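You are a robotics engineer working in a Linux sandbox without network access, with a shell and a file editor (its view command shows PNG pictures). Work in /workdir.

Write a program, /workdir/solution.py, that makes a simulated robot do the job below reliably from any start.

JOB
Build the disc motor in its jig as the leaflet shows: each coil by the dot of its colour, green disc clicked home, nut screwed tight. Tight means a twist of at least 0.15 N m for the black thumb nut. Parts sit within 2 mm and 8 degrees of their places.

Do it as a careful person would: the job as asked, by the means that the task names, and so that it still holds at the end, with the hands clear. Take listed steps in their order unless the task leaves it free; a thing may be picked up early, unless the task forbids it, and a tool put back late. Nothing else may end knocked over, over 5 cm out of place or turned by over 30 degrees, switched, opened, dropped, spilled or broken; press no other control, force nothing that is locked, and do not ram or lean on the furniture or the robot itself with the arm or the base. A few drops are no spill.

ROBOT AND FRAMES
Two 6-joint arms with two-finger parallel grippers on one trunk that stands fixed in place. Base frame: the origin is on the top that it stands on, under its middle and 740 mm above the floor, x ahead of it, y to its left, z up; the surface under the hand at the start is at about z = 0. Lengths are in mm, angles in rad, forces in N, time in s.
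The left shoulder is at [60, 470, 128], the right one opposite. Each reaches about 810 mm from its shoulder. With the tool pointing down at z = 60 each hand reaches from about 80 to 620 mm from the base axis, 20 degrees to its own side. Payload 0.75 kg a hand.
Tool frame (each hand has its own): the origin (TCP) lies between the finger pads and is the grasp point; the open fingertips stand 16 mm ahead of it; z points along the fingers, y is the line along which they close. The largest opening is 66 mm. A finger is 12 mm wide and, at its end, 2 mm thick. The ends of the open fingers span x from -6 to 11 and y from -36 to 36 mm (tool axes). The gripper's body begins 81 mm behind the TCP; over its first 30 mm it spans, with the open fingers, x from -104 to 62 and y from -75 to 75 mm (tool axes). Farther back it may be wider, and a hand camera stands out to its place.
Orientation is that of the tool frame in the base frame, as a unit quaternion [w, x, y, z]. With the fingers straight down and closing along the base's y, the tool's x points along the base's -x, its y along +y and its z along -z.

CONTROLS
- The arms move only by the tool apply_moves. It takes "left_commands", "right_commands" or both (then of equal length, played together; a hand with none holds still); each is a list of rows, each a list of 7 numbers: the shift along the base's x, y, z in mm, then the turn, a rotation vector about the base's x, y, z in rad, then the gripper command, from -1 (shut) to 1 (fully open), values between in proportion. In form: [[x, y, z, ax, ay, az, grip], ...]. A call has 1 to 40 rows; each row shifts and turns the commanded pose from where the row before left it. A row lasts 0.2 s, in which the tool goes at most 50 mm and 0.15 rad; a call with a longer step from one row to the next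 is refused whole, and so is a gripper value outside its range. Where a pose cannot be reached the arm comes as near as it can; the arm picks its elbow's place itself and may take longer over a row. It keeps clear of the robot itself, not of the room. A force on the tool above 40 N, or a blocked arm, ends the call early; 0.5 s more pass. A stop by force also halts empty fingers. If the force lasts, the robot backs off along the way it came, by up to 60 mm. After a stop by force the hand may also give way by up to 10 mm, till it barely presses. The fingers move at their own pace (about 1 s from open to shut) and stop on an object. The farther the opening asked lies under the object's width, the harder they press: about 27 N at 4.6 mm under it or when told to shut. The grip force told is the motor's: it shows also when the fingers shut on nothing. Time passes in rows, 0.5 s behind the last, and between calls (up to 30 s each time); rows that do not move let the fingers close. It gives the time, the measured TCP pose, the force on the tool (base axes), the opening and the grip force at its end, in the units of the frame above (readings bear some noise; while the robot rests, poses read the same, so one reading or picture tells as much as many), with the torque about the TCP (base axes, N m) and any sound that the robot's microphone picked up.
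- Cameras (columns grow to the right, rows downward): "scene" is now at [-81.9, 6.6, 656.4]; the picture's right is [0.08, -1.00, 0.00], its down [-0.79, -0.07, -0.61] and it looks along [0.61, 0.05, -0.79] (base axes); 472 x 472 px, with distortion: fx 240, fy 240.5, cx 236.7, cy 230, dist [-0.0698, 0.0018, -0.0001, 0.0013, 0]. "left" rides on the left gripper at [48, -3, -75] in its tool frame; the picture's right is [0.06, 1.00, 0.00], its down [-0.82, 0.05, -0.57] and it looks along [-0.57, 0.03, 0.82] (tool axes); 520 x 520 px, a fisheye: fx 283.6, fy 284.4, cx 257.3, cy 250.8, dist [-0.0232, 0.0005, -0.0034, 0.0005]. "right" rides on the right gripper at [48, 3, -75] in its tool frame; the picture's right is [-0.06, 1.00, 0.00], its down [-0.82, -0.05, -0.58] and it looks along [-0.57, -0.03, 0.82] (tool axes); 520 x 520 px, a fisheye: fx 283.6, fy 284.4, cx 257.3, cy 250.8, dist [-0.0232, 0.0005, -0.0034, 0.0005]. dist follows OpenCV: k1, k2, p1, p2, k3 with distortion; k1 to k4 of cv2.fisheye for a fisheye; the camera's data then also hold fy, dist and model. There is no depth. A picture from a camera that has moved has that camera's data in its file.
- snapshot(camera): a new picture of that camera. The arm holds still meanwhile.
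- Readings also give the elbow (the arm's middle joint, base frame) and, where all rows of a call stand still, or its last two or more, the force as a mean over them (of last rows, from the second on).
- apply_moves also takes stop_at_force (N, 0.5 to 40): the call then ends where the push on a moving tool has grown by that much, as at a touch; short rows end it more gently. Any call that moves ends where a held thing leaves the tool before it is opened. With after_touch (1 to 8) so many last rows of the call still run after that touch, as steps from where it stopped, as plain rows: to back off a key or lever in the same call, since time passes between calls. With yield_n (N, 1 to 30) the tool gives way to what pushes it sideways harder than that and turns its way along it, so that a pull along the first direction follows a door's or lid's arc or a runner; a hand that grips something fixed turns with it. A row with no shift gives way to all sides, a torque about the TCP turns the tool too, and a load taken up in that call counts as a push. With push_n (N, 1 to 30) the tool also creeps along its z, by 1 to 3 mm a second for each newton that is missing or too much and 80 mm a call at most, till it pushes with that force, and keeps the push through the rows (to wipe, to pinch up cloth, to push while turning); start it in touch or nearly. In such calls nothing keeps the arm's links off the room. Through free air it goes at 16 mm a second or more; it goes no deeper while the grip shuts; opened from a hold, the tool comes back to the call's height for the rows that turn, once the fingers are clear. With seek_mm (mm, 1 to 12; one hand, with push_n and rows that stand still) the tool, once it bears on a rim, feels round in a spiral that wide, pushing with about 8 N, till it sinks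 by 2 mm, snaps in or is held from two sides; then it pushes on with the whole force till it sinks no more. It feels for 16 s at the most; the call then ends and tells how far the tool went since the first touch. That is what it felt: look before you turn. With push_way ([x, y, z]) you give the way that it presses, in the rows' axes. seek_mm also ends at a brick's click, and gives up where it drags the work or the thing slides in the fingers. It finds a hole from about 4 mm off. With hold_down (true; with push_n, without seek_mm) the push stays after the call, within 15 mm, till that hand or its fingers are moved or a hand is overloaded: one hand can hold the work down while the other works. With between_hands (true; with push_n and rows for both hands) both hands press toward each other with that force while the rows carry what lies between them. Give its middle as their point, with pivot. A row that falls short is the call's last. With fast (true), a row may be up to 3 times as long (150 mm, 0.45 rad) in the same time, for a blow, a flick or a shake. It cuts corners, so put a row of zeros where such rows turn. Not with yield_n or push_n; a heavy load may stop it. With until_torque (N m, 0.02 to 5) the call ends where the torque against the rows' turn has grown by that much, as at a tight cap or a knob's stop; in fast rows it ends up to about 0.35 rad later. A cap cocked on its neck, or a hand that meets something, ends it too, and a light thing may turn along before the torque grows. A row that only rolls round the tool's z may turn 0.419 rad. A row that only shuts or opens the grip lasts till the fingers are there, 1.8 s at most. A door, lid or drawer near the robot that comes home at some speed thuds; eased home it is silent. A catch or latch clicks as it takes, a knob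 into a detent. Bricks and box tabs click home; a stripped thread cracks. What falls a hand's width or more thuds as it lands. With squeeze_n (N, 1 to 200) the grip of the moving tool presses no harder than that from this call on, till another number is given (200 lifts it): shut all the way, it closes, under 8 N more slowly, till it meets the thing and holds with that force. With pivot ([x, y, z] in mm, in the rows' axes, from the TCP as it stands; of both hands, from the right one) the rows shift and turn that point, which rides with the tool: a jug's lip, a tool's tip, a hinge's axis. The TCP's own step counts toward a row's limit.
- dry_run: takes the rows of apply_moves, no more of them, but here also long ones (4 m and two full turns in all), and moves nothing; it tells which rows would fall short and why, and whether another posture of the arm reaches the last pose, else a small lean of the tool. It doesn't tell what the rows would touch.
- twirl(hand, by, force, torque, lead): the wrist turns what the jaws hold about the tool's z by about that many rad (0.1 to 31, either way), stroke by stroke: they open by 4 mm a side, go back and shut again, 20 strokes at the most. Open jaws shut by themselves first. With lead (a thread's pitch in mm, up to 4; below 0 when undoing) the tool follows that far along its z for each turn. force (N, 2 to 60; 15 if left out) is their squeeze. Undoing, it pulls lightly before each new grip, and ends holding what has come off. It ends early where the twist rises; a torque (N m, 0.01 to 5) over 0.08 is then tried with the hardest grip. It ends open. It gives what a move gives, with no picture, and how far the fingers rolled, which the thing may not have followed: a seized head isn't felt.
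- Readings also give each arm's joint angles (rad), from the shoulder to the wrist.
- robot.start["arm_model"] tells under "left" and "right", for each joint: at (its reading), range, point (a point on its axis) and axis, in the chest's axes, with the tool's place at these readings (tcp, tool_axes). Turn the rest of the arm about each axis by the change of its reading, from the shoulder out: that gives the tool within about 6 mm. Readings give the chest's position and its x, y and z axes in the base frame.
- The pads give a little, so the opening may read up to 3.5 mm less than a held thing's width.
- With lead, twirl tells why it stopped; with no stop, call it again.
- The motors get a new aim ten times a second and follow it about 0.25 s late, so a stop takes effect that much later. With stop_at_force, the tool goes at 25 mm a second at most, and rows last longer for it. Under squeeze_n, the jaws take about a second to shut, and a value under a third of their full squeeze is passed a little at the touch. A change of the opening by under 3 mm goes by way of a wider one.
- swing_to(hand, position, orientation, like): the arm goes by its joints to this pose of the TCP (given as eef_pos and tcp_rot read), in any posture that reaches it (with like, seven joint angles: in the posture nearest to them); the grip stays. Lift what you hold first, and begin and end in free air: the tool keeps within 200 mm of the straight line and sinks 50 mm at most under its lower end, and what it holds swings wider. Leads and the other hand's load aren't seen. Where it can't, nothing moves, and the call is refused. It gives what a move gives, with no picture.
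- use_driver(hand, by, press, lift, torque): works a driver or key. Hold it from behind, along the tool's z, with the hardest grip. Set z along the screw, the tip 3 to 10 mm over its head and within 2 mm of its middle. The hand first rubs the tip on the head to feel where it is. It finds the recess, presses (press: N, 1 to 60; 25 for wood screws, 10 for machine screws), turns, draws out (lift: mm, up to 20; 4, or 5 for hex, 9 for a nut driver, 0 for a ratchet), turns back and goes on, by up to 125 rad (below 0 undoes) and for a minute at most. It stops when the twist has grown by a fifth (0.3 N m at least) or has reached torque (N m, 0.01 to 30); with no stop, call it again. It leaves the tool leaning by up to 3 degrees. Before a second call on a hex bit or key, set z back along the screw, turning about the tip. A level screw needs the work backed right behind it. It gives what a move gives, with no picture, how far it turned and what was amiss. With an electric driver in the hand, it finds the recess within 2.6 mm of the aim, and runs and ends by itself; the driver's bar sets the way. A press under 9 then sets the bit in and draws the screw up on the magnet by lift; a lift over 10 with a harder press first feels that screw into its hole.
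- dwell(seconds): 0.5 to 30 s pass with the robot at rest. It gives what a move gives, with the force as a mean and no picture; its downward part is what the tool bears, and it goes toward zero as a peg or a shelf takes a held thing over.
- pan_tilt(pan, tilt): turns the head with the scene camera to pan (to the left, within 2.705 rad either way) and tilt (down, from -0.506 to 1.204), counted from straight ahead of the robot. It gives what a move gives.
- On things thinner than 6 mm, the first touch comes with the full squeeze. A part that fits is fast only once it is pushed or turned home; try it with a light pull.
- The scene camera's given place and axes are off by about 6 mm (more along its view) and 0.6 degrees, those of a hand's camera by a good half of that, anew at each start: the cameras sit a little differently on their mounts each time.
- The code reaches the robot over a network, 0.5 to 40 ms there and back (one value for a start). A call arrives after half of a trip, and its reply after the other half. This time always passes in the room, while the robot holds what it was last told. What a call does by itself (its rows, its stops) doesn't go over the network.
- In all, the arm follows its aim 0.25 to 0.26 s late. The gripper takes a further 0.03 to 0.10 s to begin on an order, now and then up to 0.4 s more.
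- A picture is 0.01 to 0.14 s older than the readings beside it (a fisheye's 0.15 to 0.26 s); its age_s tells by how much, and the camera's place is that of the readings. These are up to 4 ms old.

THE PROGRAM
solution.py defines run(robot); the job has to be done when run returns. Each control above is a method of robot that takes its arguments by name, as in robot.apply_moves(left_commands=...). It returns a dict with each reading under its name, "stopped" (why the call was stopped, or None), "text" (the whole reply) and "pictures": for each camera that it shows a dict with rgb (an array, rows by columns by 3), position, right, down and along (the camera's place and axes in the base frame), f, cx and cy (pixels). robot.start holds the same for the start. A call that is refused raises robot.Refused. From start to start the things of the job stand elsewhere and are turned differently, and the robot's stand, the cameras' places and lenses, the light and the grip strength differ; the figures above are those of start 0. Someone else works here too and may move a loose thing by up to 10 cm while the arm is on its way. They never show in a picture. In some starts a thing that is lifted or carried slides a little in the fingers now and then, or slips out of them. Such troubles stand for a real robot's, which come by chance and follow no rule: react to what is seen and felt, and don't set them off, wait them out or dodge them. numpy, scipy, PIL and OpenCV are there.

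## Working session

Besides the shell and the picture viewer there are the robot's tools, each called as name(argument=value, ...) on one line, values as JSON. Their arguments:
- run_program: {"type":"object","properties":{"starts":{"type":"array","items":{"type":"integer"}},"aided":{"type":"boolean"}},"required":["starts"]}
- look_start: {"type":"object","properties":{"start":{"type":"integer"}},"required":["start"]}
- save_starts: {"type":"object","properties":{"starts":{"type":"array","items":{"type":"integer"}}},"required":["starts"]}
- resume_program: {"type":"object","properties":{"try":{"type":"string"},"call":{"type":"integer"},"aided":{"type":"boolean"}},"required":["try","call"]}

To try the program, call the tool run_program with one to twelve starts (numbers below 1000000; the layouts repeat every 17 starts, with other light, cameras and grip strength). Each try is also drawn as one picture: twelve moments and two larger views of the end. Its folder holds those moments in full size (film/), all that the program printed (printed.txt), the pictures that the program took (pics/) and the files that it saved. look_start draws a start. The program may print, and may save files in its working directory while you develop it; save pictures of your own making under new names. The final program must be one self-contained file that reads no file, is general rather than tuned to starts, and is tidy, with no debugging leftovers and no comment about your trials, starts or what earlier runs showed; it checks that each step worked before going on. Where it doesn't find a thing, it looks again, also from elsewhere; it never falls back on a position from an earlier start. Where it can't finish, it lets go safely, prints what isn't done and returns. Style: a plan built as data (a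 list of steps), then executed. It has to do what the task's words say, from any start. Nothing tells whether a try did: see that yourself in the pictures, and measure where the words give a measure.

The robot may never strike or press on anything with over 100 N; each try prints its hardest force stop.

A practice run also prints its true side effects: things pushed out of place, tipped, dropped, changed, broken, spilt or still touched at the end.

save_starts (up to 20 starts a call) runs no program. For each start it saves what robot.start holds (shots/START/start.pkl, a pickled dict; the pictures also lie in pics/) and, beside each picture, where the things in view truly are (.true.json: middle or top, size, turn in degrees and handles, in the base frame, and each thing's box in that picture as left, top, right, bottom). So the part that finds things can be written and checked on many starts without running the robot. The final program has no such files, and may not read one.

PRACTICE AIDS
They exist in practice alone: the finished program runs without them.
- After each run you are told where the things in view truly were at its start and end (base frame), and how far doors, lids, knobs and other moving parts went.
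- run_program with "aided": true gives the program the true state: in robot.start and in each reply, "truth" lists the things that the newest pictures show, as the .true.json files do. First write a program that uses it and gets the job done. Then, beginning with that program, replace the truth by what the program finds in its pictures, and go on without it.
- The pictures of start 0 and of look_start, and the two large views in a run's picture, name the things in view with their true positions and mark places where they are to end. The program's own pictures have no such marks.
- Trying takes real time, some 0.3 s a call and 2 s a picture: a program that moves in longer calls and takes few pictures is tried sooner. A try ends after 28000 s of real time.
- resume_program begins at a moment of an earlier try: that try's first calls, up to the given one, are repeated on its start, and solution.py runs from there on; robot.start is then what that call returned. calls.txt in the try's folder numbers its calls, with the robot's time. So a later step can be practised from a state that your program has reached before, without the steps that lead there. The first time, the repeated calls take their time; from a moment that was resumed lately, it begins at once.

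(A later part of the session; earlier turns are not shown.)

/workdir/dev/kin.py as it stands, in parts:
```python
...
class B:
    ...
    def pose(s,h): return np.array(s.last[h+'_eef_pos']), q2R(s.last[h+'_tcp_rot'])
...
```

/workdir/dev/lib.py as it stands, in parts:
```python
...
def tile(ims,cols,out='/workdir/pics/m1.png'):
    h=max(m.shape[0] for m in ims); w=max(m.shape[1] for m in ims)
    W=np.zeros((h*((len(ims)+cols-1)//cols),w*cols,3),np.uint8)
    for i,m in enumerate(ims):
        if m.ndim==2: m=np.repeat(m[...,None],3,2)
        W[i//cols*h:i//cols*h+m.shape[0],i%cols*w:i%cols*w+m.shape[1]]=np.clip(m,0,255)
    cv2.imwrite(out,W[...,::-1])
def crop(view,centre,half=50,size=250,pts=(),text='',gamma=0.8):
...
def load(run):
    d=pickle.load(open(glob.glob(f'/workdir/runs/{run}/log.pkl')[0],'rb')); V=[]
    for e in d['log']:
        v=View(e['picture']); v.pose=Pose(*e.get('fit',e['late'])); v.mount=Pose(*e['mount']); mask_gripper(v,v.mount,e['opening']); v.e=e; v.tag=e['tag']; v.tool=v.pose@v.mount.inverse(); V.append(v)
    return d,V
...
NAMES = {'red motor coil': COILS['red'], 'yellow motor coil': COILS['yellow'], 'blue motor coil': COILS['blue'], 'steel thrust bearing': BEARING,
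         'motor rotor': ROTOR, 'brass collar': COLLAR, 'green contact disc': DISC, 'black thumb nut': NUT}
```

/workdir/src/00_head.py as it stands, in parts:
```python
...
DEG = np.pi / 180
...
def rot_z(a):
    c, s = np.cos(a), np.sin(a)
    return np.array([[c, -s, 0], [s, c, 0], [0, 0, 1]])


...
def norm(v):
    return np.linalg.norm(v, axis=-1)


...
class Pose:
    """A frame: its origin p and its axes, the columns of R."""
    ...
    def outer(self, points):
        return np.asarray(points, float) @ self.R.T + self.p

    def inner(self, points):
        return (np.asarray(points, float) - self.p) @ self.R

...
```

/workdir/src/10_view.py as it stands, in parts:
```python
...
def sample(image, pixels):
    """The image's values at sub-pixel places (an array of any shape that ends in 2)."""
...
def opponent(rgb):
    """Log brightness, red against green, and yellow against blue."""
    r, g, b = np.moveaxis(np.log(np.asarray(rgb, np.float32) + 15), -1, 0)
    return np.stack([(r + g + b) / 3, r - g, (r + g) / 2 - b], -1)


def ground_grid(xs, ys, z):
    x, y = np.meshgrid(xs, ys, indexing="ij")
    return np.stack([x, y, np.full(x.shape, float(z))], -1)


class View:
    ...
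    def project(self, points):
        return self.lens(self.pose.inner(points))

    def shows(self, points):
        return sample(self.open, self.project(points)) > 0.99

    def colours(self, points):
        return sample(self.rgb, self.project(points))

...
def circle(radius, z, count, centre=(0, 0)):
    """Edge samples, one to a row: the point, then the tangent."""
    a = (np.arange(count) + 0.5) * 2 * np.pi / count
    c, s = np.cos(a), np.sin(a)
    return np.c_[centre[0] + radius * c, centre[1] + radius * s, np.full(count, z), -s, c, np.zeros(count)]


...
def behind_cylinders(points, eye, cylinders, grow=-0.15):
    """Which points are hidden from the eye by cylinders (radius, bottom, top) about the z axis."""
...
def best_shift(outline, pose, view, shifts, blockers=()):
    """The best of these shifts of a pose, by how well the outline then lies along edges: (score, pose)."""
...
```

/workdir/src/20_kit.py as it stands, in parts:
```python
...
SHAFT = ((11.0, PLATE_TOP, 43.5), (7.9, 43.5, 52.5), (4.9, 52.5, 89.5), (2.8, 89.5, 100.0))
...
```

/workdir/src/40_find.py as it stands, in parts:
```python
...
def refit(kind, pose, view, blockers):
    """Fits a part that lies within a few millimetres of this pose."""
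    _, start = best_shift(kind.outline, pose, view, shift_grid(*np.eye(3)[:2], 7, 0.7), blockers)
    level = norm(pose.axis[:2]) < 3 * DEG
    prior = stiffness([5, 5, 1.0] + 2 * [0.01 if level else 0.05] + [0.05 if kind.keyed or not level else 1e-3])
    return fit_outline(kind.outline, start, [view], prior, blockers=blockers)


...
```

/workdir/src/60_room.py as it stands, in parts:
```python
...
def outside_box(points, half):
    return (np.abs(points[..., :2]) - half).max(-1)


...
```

run_program(starts=[0,1,2,4,8,11], aided=true)

```text
start 0: the program ran to its end; ended at 67 s after 47 calls; force stops 0; side effects: none; picture: runs/022_start0/film.png
truly, at the start (base frame, mm): red motor coil middle [470.0, 120.0, 25.0], turned 106.0 degrees; yellow motor coil middle [316.0, 190.0, 25.0], turned -45.0 degrees; blue motor coil middle [359.0, 145.0, 25.0], turned -90.0 degrees; red motor coil middle [359.0, 205.0, 25.0], turned -90.0 degrees; yellow motor coil middle [261.0, 52.0, 25.0], turned -68.0 degrees; blue motor coil middle [403.0, 206.0, 25.0], turned -55.0 degrees; steel thrust bearing middle [248.0, 160.0, 20.0], turned -72.0 degrees; motor rotor middle [452.0, -204.0, 32.0], turned -172.0 degrees; brass collar middle [508.0, 195.0, 11.0], turned 18.0 degrees; green contact disc middle [251.0, -198.0, 22.0], turned -105.0 degrees; black thumb nut middle [452.0, 278.0, 22.0], turned -38.0 degrees; grey work shirt middle [338.0, -421.0, 46.0], its own corners (two of the hem, then the upper outer ends) [[433.0, -463.0, 2.0], [404.0, -445.0, 2.0], [435.0, -382.0, 31.0], [433.0, -394.0, 4.0]], the middle of its top edge [280.0, -399.0, 80.0], 12% lying open; blue work shirt middle [326.0, 488.0, 44.0], its own corners (two of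 the hem, then the upper outer ends) [[233.0, 480.0, 3.0], [336.0, 505.0, 2.0], [245.0, 364.0, 12.0], [258.0, 547.0, 1.0]], the middle of its top edge [434.0, 456.0, 5.0], 12% lying open; motor stator middle [359.0, 25.0, 58.0], turned -90.0 degrees; motor board middle [359.0, 25.0, 12.0], turned -90.0 degrees; motor leaflet middle [629.0, 25.0, 133.0], turned -90.0 degrees
truly, at the end (base frame, mm): red motor coil middle [470.0, 120.0, 25.0], turned 106.0 degrees; yellow motor coil middle [287.0, 180.0, 25.0], turned -45.0 degrees; blue motor coil middle [359.0, 145.0, 25.0], turned -90.0 degrees; red motor coil middle [359.0, 205.0, 25.0], turned -90.0 degrees; yellow motor coil middle [261.0, 52.0, 25.0], turned -68.0 degrees; blue motor coil middle [403.0, 206.0, 25.0], turned -55.0 degrees; steel thrust bearing middle [248.0, 160.0, 20.0], turned -72.0 degrees; motor rotor middle [452.0, -204.0, 32.0], turned -172.0 degrees; brass collar middle [508.0, 195.0, 11.0], turned 18.0 degrees; green contact disc middle [251.0, -198.0, 22.0], turned -104.0 degrees; black thumb nut middle [452.0, 278.0, 22.0], turned -37.0 degrees; grey work shirt middle [338.0, -421.0, 46.0], its own corners (two of the hem, then the upper outer ends) [[433.0, -463.0, 2.0], [404.0, -445.0, 2.0], [435.0, -382.0, 31.0], [433.0, -394.0, 4.0]], the middle of its top edge [280.0, -399.0, 80.0], 12% lying open; blue work shirt middle [326.0, 488.0, 44.0], its own corners (two of the hem, then the upper outer ends) [[233.0, 480.0, 3.0], [336.0, 505.0, 2.0], [245.0, 364.0, 12.0], [258.0, 547.0, 1.0]], the middle of its top edge [434.0, 456.0, 5.0], 12% lying open; motor stator middle [359.0, 25.0, 58.0], turned -90.0 degrees; motor board middle [359.0, 25.0, 12.0], turned -90.0 degrees; motor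 leaflet middle [629.0, 25.0, 133.0], turned -90.0 degrees
['left', 'right']

start 1: the program ran to its end; ended at 84 s after 53 calls; force stops 0; side effects: none; picture: runs/022_start1/film.png
truly, at the start (base frame, mm): red motor coil middle [429.0, 45.0, 25.0], turned -90.0 degrees; yellow motor coil middle [250.0, 120.0, 25.0], turned 80.0 degrees; blue motor coil middle [383.0, 58.0, 25.0], turned -108.0 degrees; red motor coil middle [308.0, 138.0, 25.0], turned 105.0 degrees; yellow motor coil middle [231.0, 9.0, 25.0], turned -82.0 degrees; blue motor coil middle [429.0, 105.0, 25.0], turned -90.0 degrees; steel thrust bearing middle [404.0, 209.0, 12.0], turned -174.0 degrees; motor rotor middle [366.0, -245.0, 33.0], turned 94.0 degrees; brass collar middle [521.0, -32.0, 5.0], turned -166.0 degrees; green contact disc middle [189.0, -260.0, 16.0], turned -139.0 degrees; black thumb nut middle [447.0, 219.0, 7.0], turned 6.0 degrees; motor stator middle [359.0, -75.0, 58.0], turned -90.0 degrees; motor board middle [359.0, -75.0, 12.0], turned -90.0 degrees; blue work shirt middle [326.0, 388.0, 44.0], its own corners (two of the hem, then the upper outer ends) [[233.0, 380.0, 3.0], [336.0, 405.0, 2.0], [245.0, 264.0, 12.0], [258.0, 447.0, 1.0]], the middle of its top edge [434.0, 356.0, 5.0], 12% lying open; motor leaflet middle [629.0, -75.0, 133.0], turned -90.0 degrees; grey work shirt middle [338.0, -521.0, 46.0], its own corners (two of the hem, then the upper outer ends) [[433.0, -563.0, 2.0], [404.0, -545.0, 2.0], [435.0, -482.0, 31.0], [433.0, -494.0, 4.0]], the middle of its top edge [280.0, -499.0, 80.0], 12% lying open
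truly, at the end (base frame, mm): red motor coil middle [429.0, 45.0, 25.0], turned -90.0 degrees; yellow motor coil middle [250.0, 120.0, 25.0], turned 80.0 degrees; blue motor coil middle [383.0, 58.0, 25.0], turned -108.0 degrees; red motor coil middle [308.0, 138.0, 25.0], turned 105.0 degrees; yellow motor coil middle [231.0, 9.0, 25.0], turned -82.0 degrees; blue motor coil middle [429.0, 105.0, 25.0], turned -90.0 degrees; steel thrust bearing middle [404.0, 209.0, 12.0], turned -174.0 degrees; motor rotor middle [366.0, -245.0, 33.0], turned 94.0 degrees; brass collar middle [521.0, -32.0, 5.0], turned -166.0 degrees; green contact disc middle [189.0, -260.0, 16.0], turned -139.0 degrees; black thumb nut middle [447.0, 219.0, 7.0], turned 6.0 degrees; blue work shirt middle [326.0, 388.0, 44.0], its own corners (two of the hem, then the upper outer ends) [[233.0, 380.0, 3.0], [336.0, 405.0, 2.0], [245.0, 264.0, 12.0], [258.0, 447.0, 1.0]], the middle of its top edge [434.0, 356.0, 5.0], 12% lying open; grey work shirt middle [338.0, -521.0, 46.0], its own corners (two of the hem, then the upper outer ends) [[433.0, -563.0, 2.0], [404.0, -545.0, 2.0], [435.0, -482.0, 31.0], [433.0, -494.0, 4.0]], the middle of its top edge [280.0, -499.0, 80.0], 12% lying open; motor stator middle [359.0, -75.0, 58.0], turned -90.0 degrees; motor board middle [359.0, -75.0, 12.0], turned -90.0 degrees; motor leaflet middle [629.0, -75.0, 133.0], turned -90.0 degrees
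['left', 'right']

start 2: the program ran to its end; ended at 80 s after 49 calls; force stops 0; side effects: none; picture: runs/022_start2/film.png
truly, at the start (base frame, mm): red motor coil middle [407.0, 62.0, 25.0], turned -13.0 degrees; yellow motor coil middle [302.0, 82.0, 25.0], turned 94.0 degrees; blue motor coil middle [329.0, 33.0, 25.0], turned -170.0 degrees; red motor coil middle [330.0, 124.0, 25.0], turned 95.0 degrees; yellow motor coil middle [196.0, 47.0, 12.0], turned -100.0 degrees; blue motor coil middle [429.0, 105.0, 25.0], turned -90.0 degrees; steel thrust bearing middle [204.0, -140.0, 5.0], turned 62.0 degrees; motor rotor middle [456.0, -307.0, 32.0], turned -87.0 degrees; brass collar middle [202.0, -9.0, 5.0], turned 146.0 degrees; green contact disc middle [287.0, -240.0, 22.0], turned -90.0 degrees; black thumb nut middle [429.0, 170.0, 22.0], turned -90.0 degrees; motor stator middle [359.0, -75.0, 58.0], turned -90.0 degrees; motor board middle [359.0, -75.0, 12.0], turned -90.0 degrees; blue work shirt middle [325.0, 388.0, 44.0], its own corners (two of the hem, then the upper outer ends) [[233.0, 380.0, 3.0], [336.0, 406.0, 2.0], [245.0, 264.0, 12.0], [258.0, 447.0, 1.0]], the middle of its top edge [434.0, 356.0, 5.0], 12% lying open; motor leaflet middle [626.0, -7.0, 133.0], turned -91.0 degrees; grey work shirt middle [338.0, -521.0, 46.0], its own corners (two of the hem, then the upper outer ends) [[433.0, -563.0, 2.0], [404.0, -545.0, 2.0], [435.0, -481.0, 31.0], [433.0, -494.0, 4.0]], the middle of its top edge [280.0, -499.0, 80.0], 12% lying open
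truly, at the end (base frame, mm): red motor coil middle [407.0, 62.0, 25.0], turned -13.0 degrees; yellow motor coil middle [302.0, 82.0, 25.0], turned 94.0 degrees; blue motor coil middle [329.0, 33.0, 25.0], turned -170.0 degrees; red motor coil middle [330.0, 124.0, 25.0], turned 95.0 degrees; yellow motor coil middle [196.0, 47.0, 12.0], turned -100.0 degrees; blue motor coil middle [429.0, 105.0, 25.0], turned -90.0 degrees; steel thrust bearing middle [204.0, -140.0, 5.0], turned 62.0 degrees; motor rotor middle [456.0, -307.0, 32.0], turned -87.0 degrees; brass collar middle [202.0, -9.0, 5.0], turned 146.0 degrees; green contact disc middle [287.0, -240.0, 22.0], turned -90.0 degrees; black thumb nut middle [429.0, 170.0, 22.0], turned -90.0 degrees; blue work shirt middle [325.0, 388.0, 44.0], its own corners (two of the hem, then the upper outer ends) [[233.0, 380.0, 3.0], [336.0, 406.0, 2.0], [245.0, 264.0, 12.0], [258.0, 447.0, 1.0]], the middle of its top edge [434.0, 356.0, 5.0], 12% lying open; grey work shirt middle [338.0, -521.0, 46.0], its own corners (two of the hem, then the upper outer ends) [[433.0, -563.0, 2.0], [404.0, -545.0, 2.0], [435.0, -481.0, 31.0], [433.0, -494.0, 4.0]], the middle of its top edge [280.0, -499.0, 80.0], 12% lying open; motor stator middle [359.0, -75.0, 58.0], turned -90.0 degrees; motor board middle [359.0, -75.0, 12.0], turned -90.0 degrees; motor leaflet middle [626.0, -7.0, 133.0], turned -91.0 degrees
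['left', 'right']

start 4: the program ran to its end; ended at 89 s after 53 calls; force stops 0; side effects: none; picture: runs/022_start4/film.png
truly, at the start (base frame, mm): red motor coil middle [393.0, 59.0, 25.0], turned 73.0 degrees; yellow motor coil middle [199.0, 126.0, 25.0], turned -18.0 degrees; blue motor coil middle [309.0, 45.0, 25.0], turned -90.0 degrees; red motor coil middle [268.0, 179.0, 25.0], turned 159.0 degrees; yellow motor coil middle [154.0, 41.0, 16.0], turned -179.0 degrees; blue motor coil middle [398.0, 108.0, 25.0], turned -18.0 degrees; steel thrust bearing middle [140.0, -140.0, 5.0], turned -13.0 degrees; motor rotor middle [375.0, -303.0, 33.0], turned -164.0 degrees; brass collar middle [249.0, 95.0, 20.0], turned -6.0 degrees; green contact disc middle [192.0, -285.0, 22.0], turned -69.0 degrees; black thumb nut middle [352.0, 237.0, 7.0], turned 15.0 degrees; motor stator middle [309.0, -75.0, 58.0], turned -90.0 degrees; motor board middle [309.0, -75.0, 12.0], turned -90.0 degrees; motor leaflet middle [575.0, -86.0, 133.0], turned -92.0 degrees; blue work shirt middle [276.0, 388.0, 44.0], its own corners (two of the hem, then the upper outer ends) [[183.0, 380.0, 3.0], [286.0, 406.0, 2.0], [195.0, 264.0, 12.0], [208.0, 447.0, 1.0]], the middle of its top edge [384.0, 356.0, 5.0], 12% lying open
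truly, at the end (base frame, mm): red motor coil middle [393.0, 59.0, 25.0], turned 73.0 degrees; yellow motor coil middle [199.0, 126.0, 25.0], turned -18.0 degrees; blue motor coil middle [309.0, 45.0, 25.0], turned -90.0 degrees; red motor coil middle [268.0, 179.0, 25.0], turned 159.0 degrees; yellow motor coil middle [154.0, 41.0, 16.0], turned -179.0 degrees; blue motor coil middle [398.0, 108.0, 25.0], turned -18.0 degrees; steel thrust bearing middle [140.0, -140.0, 5.0], turned -13.0 degrees; motor rotor middle [375.0, -303.0, 33.0], turned -164.0 degrees; brass collar middle [249.0, 95.0, 20.0], turned -6.0 degrees; green contact disc middle [192.0, -285.0, 22.0], turned -69.0 degrees; black thumb nut middle [352.0, 237.0, 7.0], turned 15.0 degrees; blue work shirt middle [276.0, 388.0, 44.0], its own corners (two of the hem, then the upper outer ends) [[183.0, 380.0, 3.0], [286.0, 406.0, 2.0], [195.0, 264.0, 12.0], [208.0, 447.0, 1.0]], the middle of its top edge [384.0, 356.0, 5.0], 12% lying open; grey work shirt middle [288.0, -521.0, 46.0], its own corners (two of the hem, then the upper outer ends) [[383.0, -563.0, 2.0], [354.0, -545.0, 2.0], [385.0, -481.0, 31.0], [383.0, -494.0, 4.0]], the middle of its top edge [230.0, -499.0, 80.0], 12% lying open; motor stator middle [309.0, -75.0, 58.0], turned -90.0 degrees; motor board middle [309.0, -75.0, 12.0], turned -90.0 degrees; motor leaflet middle [575.0, -86.0, 133.0], turned -92.0 degrees
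['left', 'right']

start 8: the program ran to its end; ended at 49 s after 37 calls; force stops 0; side effects: shirt grey is still touched; picture: runs/022_start8/film.png
truly, at the start (base frame, mm): red motor coil middle [408.0, 106.0, 25.0], turned 178.0 degrees; yellow motor coil middle [205.0, 178.0, 25.0], turned -41.0 degrees; blue motor coil middle [321.0, 133.0, 25.0], turned 77.0 degrees; red motor coil middle [300.0, 239.0, 25.0], turned -67.0 degrees; yellow motor coil middle [264.0, 136.0, 25.0], turned 151.0 degrees; blue motor coil middle [414.0, 226.0, 25.0], turned 34.0 degrees; steel thrust bearing middle [291.0, 311.0, 12.0], turned -31.0 degrees; motor rotor middle [381.0, -140.0, 32.0], turned -90.0 degrees; brass collar middle [144.0, 148.0, 5.0], turned 66.0 degrees; green contact disc middle [223.0, -211.0, 22.0], turned 6.0 degrees; black thumb nut middle [336.0, 334.0, 7.0], turned -159.0 degrees; grey work shirt middle [322.0, -420.0, 55.0], its own corners (two of the hem, then the upper outer ends) [[383.0, -463.0, 2.0], [354.0, -445.0, 2.0], [402.0, -358.0, 20.0], [383.0, -394.0, 1.0]], the middle of its top edge [321.0, -367.0, 75.0], 12% lying open; blue work shirt middle [276.0, 488.0, 44.0], its own corners (two of the hem, then the upper outer ends) [[183.0, 480.0, 3.0], [286.0, 505.0, 2.0], [195.0, 364.0, 12.0], [208.0, 547.0, 1.0]], the middle of its top edge [384.0, 456.0, 5.0], 12% lying open; motor stator middle [309.0, 25.0, 58.0], turned -90.0 degrees; motor board middle [309.0, 25.0, 12.0], turned -90.0 degrees
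truly, at the end (base frame, mm): red motor coil middle [408.0, 106.0, 25.0], turned 178.0 degrees; yellow motor coil middle [205.0, 178.0, 25.0], turned -41.0 degrees; blue motor coil middle [321.0, 133.0, 25.0], turned 77.0 degrees; red motor coil middle [300.0, 239.0, 25.0], turned -67.0 degrees; yellow motor coil middle [264.0, 136.0, 25.0], turned 151.0 degrees; blue motor coil middle [414.0, 226.0, 25.0], turned 34.0 degrees; steel thrust bearing middle [291.0, 311.0, 12.0], turned -31.0 degrees; motor rotor middle [381.0, -140.0, 32.0], turned -90.0 degrees; brass collar middle [144.0, 148.0, 5.0], turned 66.0 degrees; green contact disc middle [223.0, -211.0, 22.0], turned 6.0 degrees; black thumb nut middle [336.0, 334.0, 7.0], turned -159.0 degrees; blue work shirt middle [276.0, 488.0, 44.0], its own corners (two of the hem, then the upper outer ends) [[183.0, 480.0, 3.0], [286.0, 505.0, 2.0], [195.0, 364.0, 12.0], [208.0, 547.0, 1.0]], the middle of its top edge [384.0, 456.0, 5.0], 12% lying open; grey work shirt middle [322.0, -420.0, 55.0], its own corners (two of the hem, then the upper outer ends) [[383.0, -463.0, 2.0], [354.0, -445.0, 2.0], [402.0, -358.0, 20.0], [383.0, -394.0, 1.0]], the middle of its top edge [323.0, -364.0, 78.0], 12% lying open; motor stator middle [309.0, 25.0, 58.0], turned -90.0 degrees; motor board middle [309.0, 25.0, 12.0], turned -90.0 degrees; motor leaflet middle [561.0, 43.0, 133.0], turned -90.0 degrees
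['left']

start 11: the program ran to its end; ended at 81 s after 49 calls; force stops 0; side effects: none; picture: runs/022_start11/film.png
truly, at the start (base frame, mm): red motor coil middle [462.0, -41.0, 25.0], turned 4.0 degrees; yellow motor coil middle [289.0, 105.0, 25.0], turned -90.0 degrees; blue motor coil middle [359.0, 45.0, 25.0], turned -90.0 degrees; red motor coil middle [359.0, 105.0, 25.0], turned -90.0 degrees; yellow motor coil middle [197.0, -1.0, 13.0], turned -83.0 degrees; blue motor coil middle [451.0, 60.0, 25.0], turned 51.0 degrees; steel thrust bearing middle [191.0, 60.0, 5.0], turned 56.0 degrees; motor rotor middle [433.0, -254.0, 34.0], turned 11.0 degrees; brass collar middle [333.0, 147.0, 20.0], turned -2.0 degrees; green contact disc middle [250.0, -299.0, 22.0], turned -173.0 degrees; black thumb nut middle [459.0, 169.0, 22.0], turned -5.0 degrees; motor stator middle [359.0, -75.0, 58.0], turned -90.0 degrees; motor board middle [359.0, -75.0, 12.0], turned -90.0 degrees; blue work shirt middle [326.0, 388.0, 44.0], its own corners (two of the hem, then the upper outer ends) [[233.0, 380.0, 3.0], [336.0, 405.0, 2.0], [245.0, 264.0, 12.0], [258.0, 447.0, 1.0]], the middle of its top edge [434.0, 356.0, 5.0], 12% lying open; motor leaflet middle [619.0, -78.0, 133.0], turned -90.0 degrees; grey work shirt middle [338.0, -521.0, 46.0], its own corners (two of the hem, then the upper outer ends) [[433.0, -563.0, 2.0], [404.0, -545.0, 2.0], [435.0, -482.0, 31.0], [433.0, -494.0, 4.0]], the middle of its top edge [280.0, -499.0, 80.0], 12% lying open
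truly, at the end (base frame, mm): red motor coil middle [462.0, -41.0, 25.0], turned 4.0 degrees; yellow motor coil middle [326.0, 109.0, 25.0], turned -102.0 degrees; blue motor coil middle [359.0, 45.0, 25.0], turned -90.0 degrees; red motor coil middle [359.0, 105.0, 25.0], turned -90.0 degrees; yellow motor coil middle [197.0, -1.0, 13.0], turned -83.0 degrees; blue motor coil middle [451.0, 60.0, 25.0], turned 51.0 degrees; steel thrust bearing middle [191.0, 60.0, 5.0], turned 56.0 degrees; motor rotor middle [433.0, -254.0, 34.0], turned 11.0 degrees; brass collar middle [333.0, 147.0, 20.0], turned -2.0 degrees; green contact disc middle [250.0, -299.0, 22.0], turned -173.0 degrees; black thumb nut middle [459.0, 169.0, 22.0], turned -5.0 degrees; blue work shirt middle [326.0, 388.0, 44.0], its own corners (two of the hem, then the upper outer ends) [[233.0, 380.0, 3.0], [336.0, 405.0, 2.0], [245.0, 264.0, 12.0], [258.0, 447.0, 1.0]], the middle of its top edge [434.0, 356.0, 5.0], 12% lying open; grey work shirt middle [338.0, -521.0, 46.0], its own corners (two of the hem, then the upper outer ends) [[433.0, -563.0, 2.0], [404.0, -545.0, 2.0], [435.0, -482.0, 31.0], [433.0, -494.0, 4.0]], the middle of its top edge [280.0, -499.0, 80.0], 12% lying open; motor stator middle [359.0, -75.0, 58.0], turned -90.0 degrees; motor board middle [359.0, -75.0, 12.0], turned -90.0 degrees; motor leaflet middle [619.0, -78.0, 133.0], turned -90.0 degrees
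['left', 'right']
```

```bash
cd /workdir/dev && cat >> lib.py <<'EOF'
def truths(d,v):
    S=np.array([t for t in d['truth'] if t['name']=='motor stator'][0]['centre'])*[1,1,0]
    return [dict(t,c=t['centre']-S,kind=NAMES[t['name']]) for t in v.e['truth'] if t['name'] in NAMES]
EOF
cat > d8.py <<'EOF'
from lib import *
ims=[]
for s in (0,1,2,4,8,11):
    d,V=load(f'022_start{s}')
    for v in V:
        if v.tag.startswith('close'):
            for t in truths(d,v):
                if t['name']==v.tag[6:] and t['tilt']>20:
                    ims.append(crop(v,t['c'],45,200,[],f"{s} {t['kind'].name} {t['tilt']} d{norm(t['c']-v.pose.p):.0f}"))
tile(ims,6)
EOF
python d8.py
```

```text
(no output)
```

View /workdir/pics/m1.png

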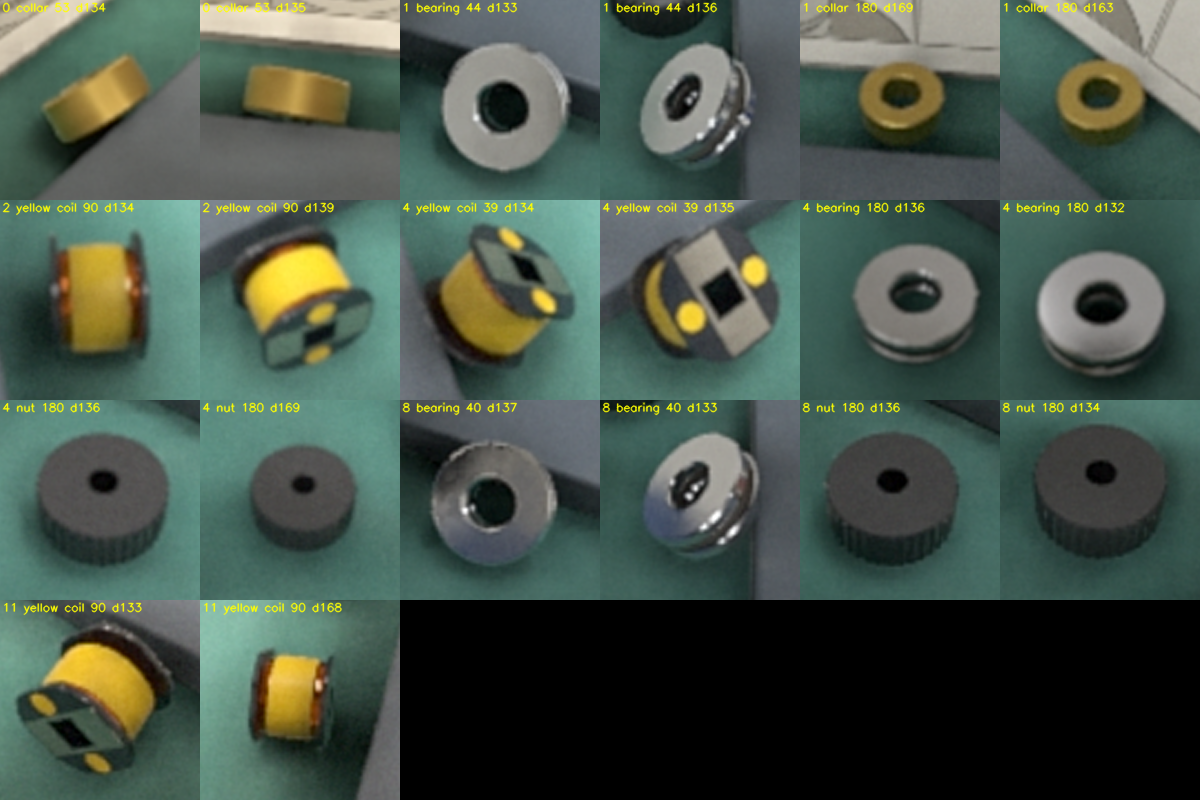

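```bash
cd /workdir/dev && cat > d9.py <<'EOF'
from lib import *
d,V=load('022_start11'); V=[v for v in V if v.tag=='survey']
d,W=load('022_start0'); W=[v for v in W if v.tag=='survey']
tile([(v.rgb*(0.5+0.5*v.open[...,None]))[449::-1,::-1] for v in [V[0],V[1],V[3],V[6],W[4],W[5]]],3)
EOF
python d9.py
```

```text
(no output)
```

View /workdir/pics/m1.png

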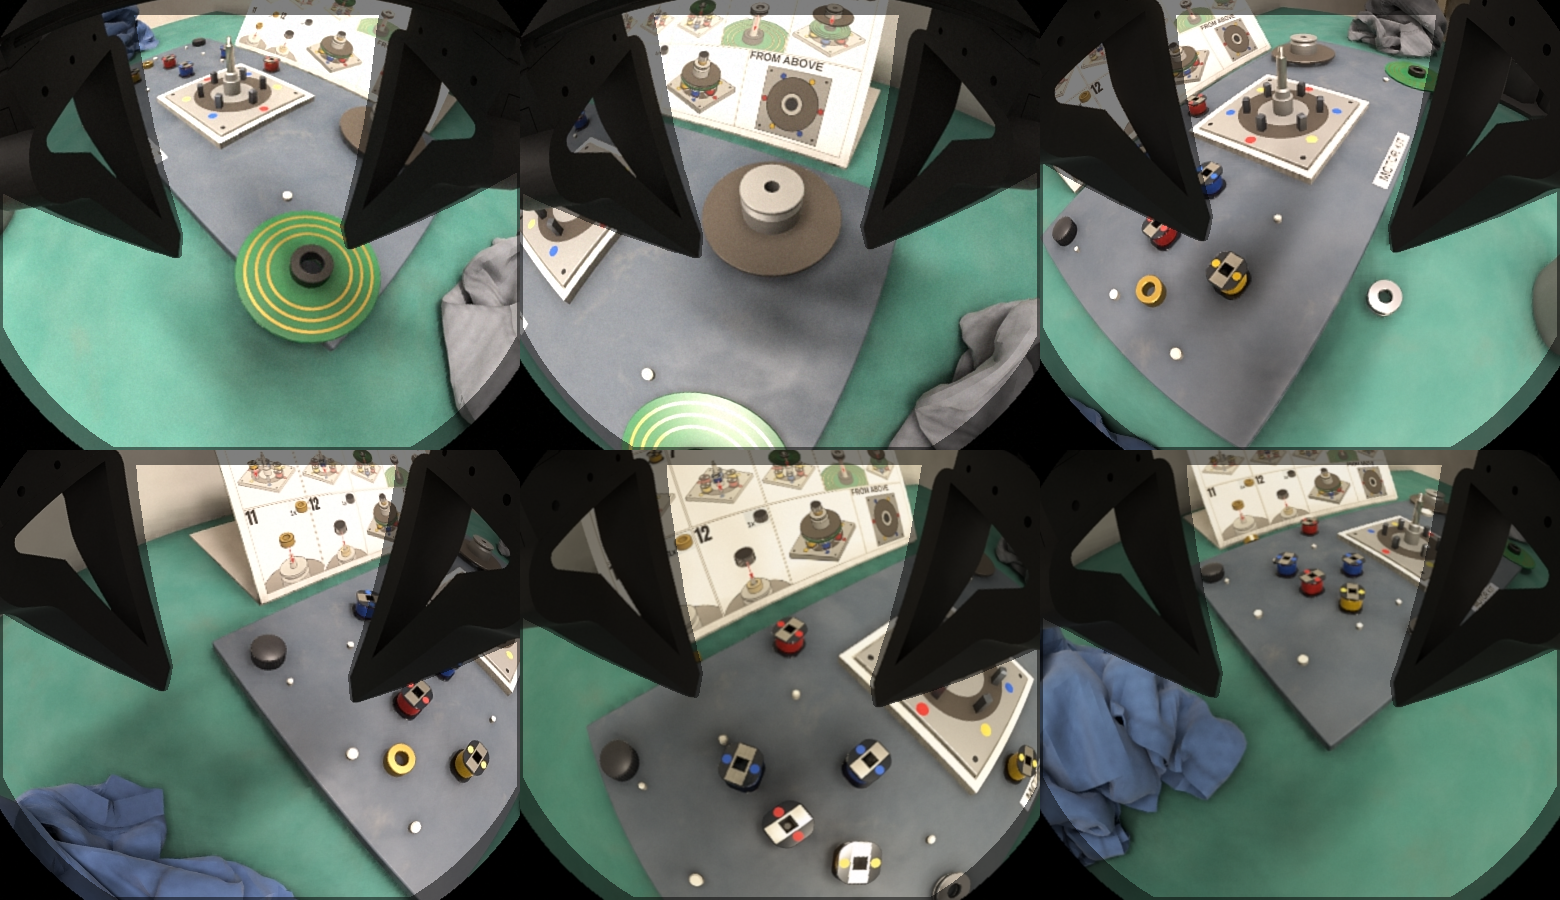

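```bash
cd /workdir/dev && cat > d10.py <<'EOF'
from lib import *
from collections import defaultdict
C=defaultdict(list)
P={'coil':np.vstack([circle(10.8,z,12) for z in (7,12)]+[circle(1,19.1,3,(0,y)) for y in (-8.6,8.6)]),'disc':np.vstack([circle(r,3.7,12) for r in (22,34,42,50)]),'bearing':circle(9,8.7,12),'collar':circle(8,8.7,12),'nut':np.vstack([circle(8,13.1,12),circle(13,7,12)]),'rotor':circle(40,8,24)}
for run in ['022_start%d'%s for s in (0,1,2,4,8,11)]+['015_start7','015_start37','015_start15','014*']:
    d,V=load(run)
    for v in V[4:]:
        if not v.e['truth'] or v.e['opening']<60: continue
        G=ground_grid(np.arange(-130,130,6),np.arange(-265,265,6),15).reshape(-1,3); G=G[(outside_box(G,80)>0)&v.shows(G)&(norm(G-v.pose.p)<350)]
        if len(G)<50: continue
        o=opponent(sample(cv2.GaussianBlur(v.rgb,(0,0),1.2),v.project(G))); ref=np.median(o,0); C['board'].append(o[::10]-ref); C['ref'].append([ref])
        G=ground_grid(np.arange(-230,-150,8),np.arange(-265,265,8),0).reshape(-1,3); G=G[v.shows(G)]; C['table'].append(opponent(v.colours(G))-ref)
        for t in truths(d,v):
            if t['tilt']>3 or norm(t['c']-v.pose.p)>300: continue
            K=t['kind']; f=refit(K,Pose((*t['c'][:2],t['foot_top_z'][0]),rot_z(t['yaw']*DEG)),v,[(Pose(),SHAFT)])
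            if f.count<40: continue
            C['sup '+K.name].append([[f.support,best_shift(K.outline,f.pose,v,np.zeros((1,3)))[0],norm(f.pose.p[:2]-t['c'][:2])]])
            p=P[K.name.split()[-1]][:,:3]; p=f.pose.outer(p[~behind_cylinders(p,f.pose.inner(v.pose.p),K.outline.cylinders)]); p=p[v.shows(p)]
            C[K.name].append(opponent(sample(v.smooth,v.project(p)))-ref)
for k in sorted(C):
    a=np.vstack(C[k]); print(k.ljust(16),len(a),*np.percentile(a,[5,25,50,75,95],0).T)
EOF
python d10.py
```

```text
bearing          249 [-0.38  0.03  0.3   0.41  0.46] [0.06 0.08 0.08 0.09 0.11] [0.1  0.11 0.12 0.15 0.19]
blue coil        1770 [-0.92 -0.71 -0.49  0.02  0.1 ] [-0.36 -0.31 -0.23 -0.11  0.03] [-0.73 -0.66 -0.54 -0.34  0.03]
board            15026 [-0.46 -0.11 -0.    0.06  0.22] [-0.02 -0.01  0.    0.01  0.13] [-0.02 -0.01  0.    0.02  0.23]
collar           282 [-0.12  0.    0.1   0.28  0.41] [0.07 0.22 0.24 0.26 0.27] [0.52 0.73 0.81 0.86 0.9 ]
green disc       570 [-0.42 -0.28 -0.19 -0.11  0.23] [-0.62 -0.53 -0.46 -0.37 -0.17] [0.16 0.2  0.21 0.23 0.3 ]
nut              285 [-1.24 -0.91 -0.63 -0.52 -0.22] [-0.1   0.05  0.08  0.08  0.09] [0.03 0.08 0.11 0.12 0.14]
red coil         1563 [-0.98 -0.76 -0.54 -0.06  0.02] [0.16 0.61 0.85 1.04 1.15] [0.14 0.38 0.53 0.65 0.72]
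ref              130 [4.52 4.69 4.84 4.96 5.06] [-0.09 -0.08 -0.07 -0.02  0.  ] [-0.12 -0.11 -0.09 -0.03  0.01]
rotor            379 [-0.41 -0.27 -0.23 -0.2  -0.15] [0.13 0.13 0.14 0.14 0.15] [0.21 0.23 0.24 0.24 0.25]
sup bearing      22 [0.56 0.69 0.73 0.78 0.85] [0.36 0.59 0.68 0.74 0.83] [0.22 0.52 0.77 0.99 2.26]
sup blue coil    115 [0.71 0.75 0.8  0.82 0.87] [0.49 0.59 0.66 0.73 0.78] [0.09 0.25 0.47 0.92 2.29]
sup collar       24 [0.72 0.74 0.82 0.87 0.92] [0.65 0.76 0.84 0.86 0.9 ] [0.23 0.43 0.89 1.94 3.51]
sup green disc   21 [0.61 0.67 0.75 0.82 0.84] [0.59 0.64 0.67 0.73 0.79] [0.53 0.73 1.1  1.9  2.66]
sup nut          16 [0.6  0.63 0.68 0.72 0.75] [0.56 0.62 0.68 0.71 0.75] [0.32 0.5  0.96 1.8  2.57]
sup red coil     96 [0.7  0.76 0.8  0.84 0.87] [0.49 0.6  0.69 0.74 0.8 ] [0.09 0.25 0.46 0.94 2.19]
sup rotor        32 [0.58 0.65 0.69 0.71 0.75] [0.46 0.56 0.61 0.65 0.7 ] [0.29 0.56 0.87 1.5  2.5 ]
sup yellow coil  73 [0.71 0.78 0.82 0.85 0.88] [0.56 0.68 0.74 0.76 0.8 ] [0.1  0.24 0.59 1.28 2.73]
table            19595 [-0.34  0.    0.07  0.12  0.18] [-0.4  -0.38 -0.37 -0.35 -0.27] [-0.05 -0.04 -0.03 -0.02  0.07]
yellow coil      1080 [-0.7  -0.52 -0.29  0.35  0.51] [0.04 0.11 0.21 0.25 0.27] [0.14 0.56 0.85 1.16 1.46]
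```

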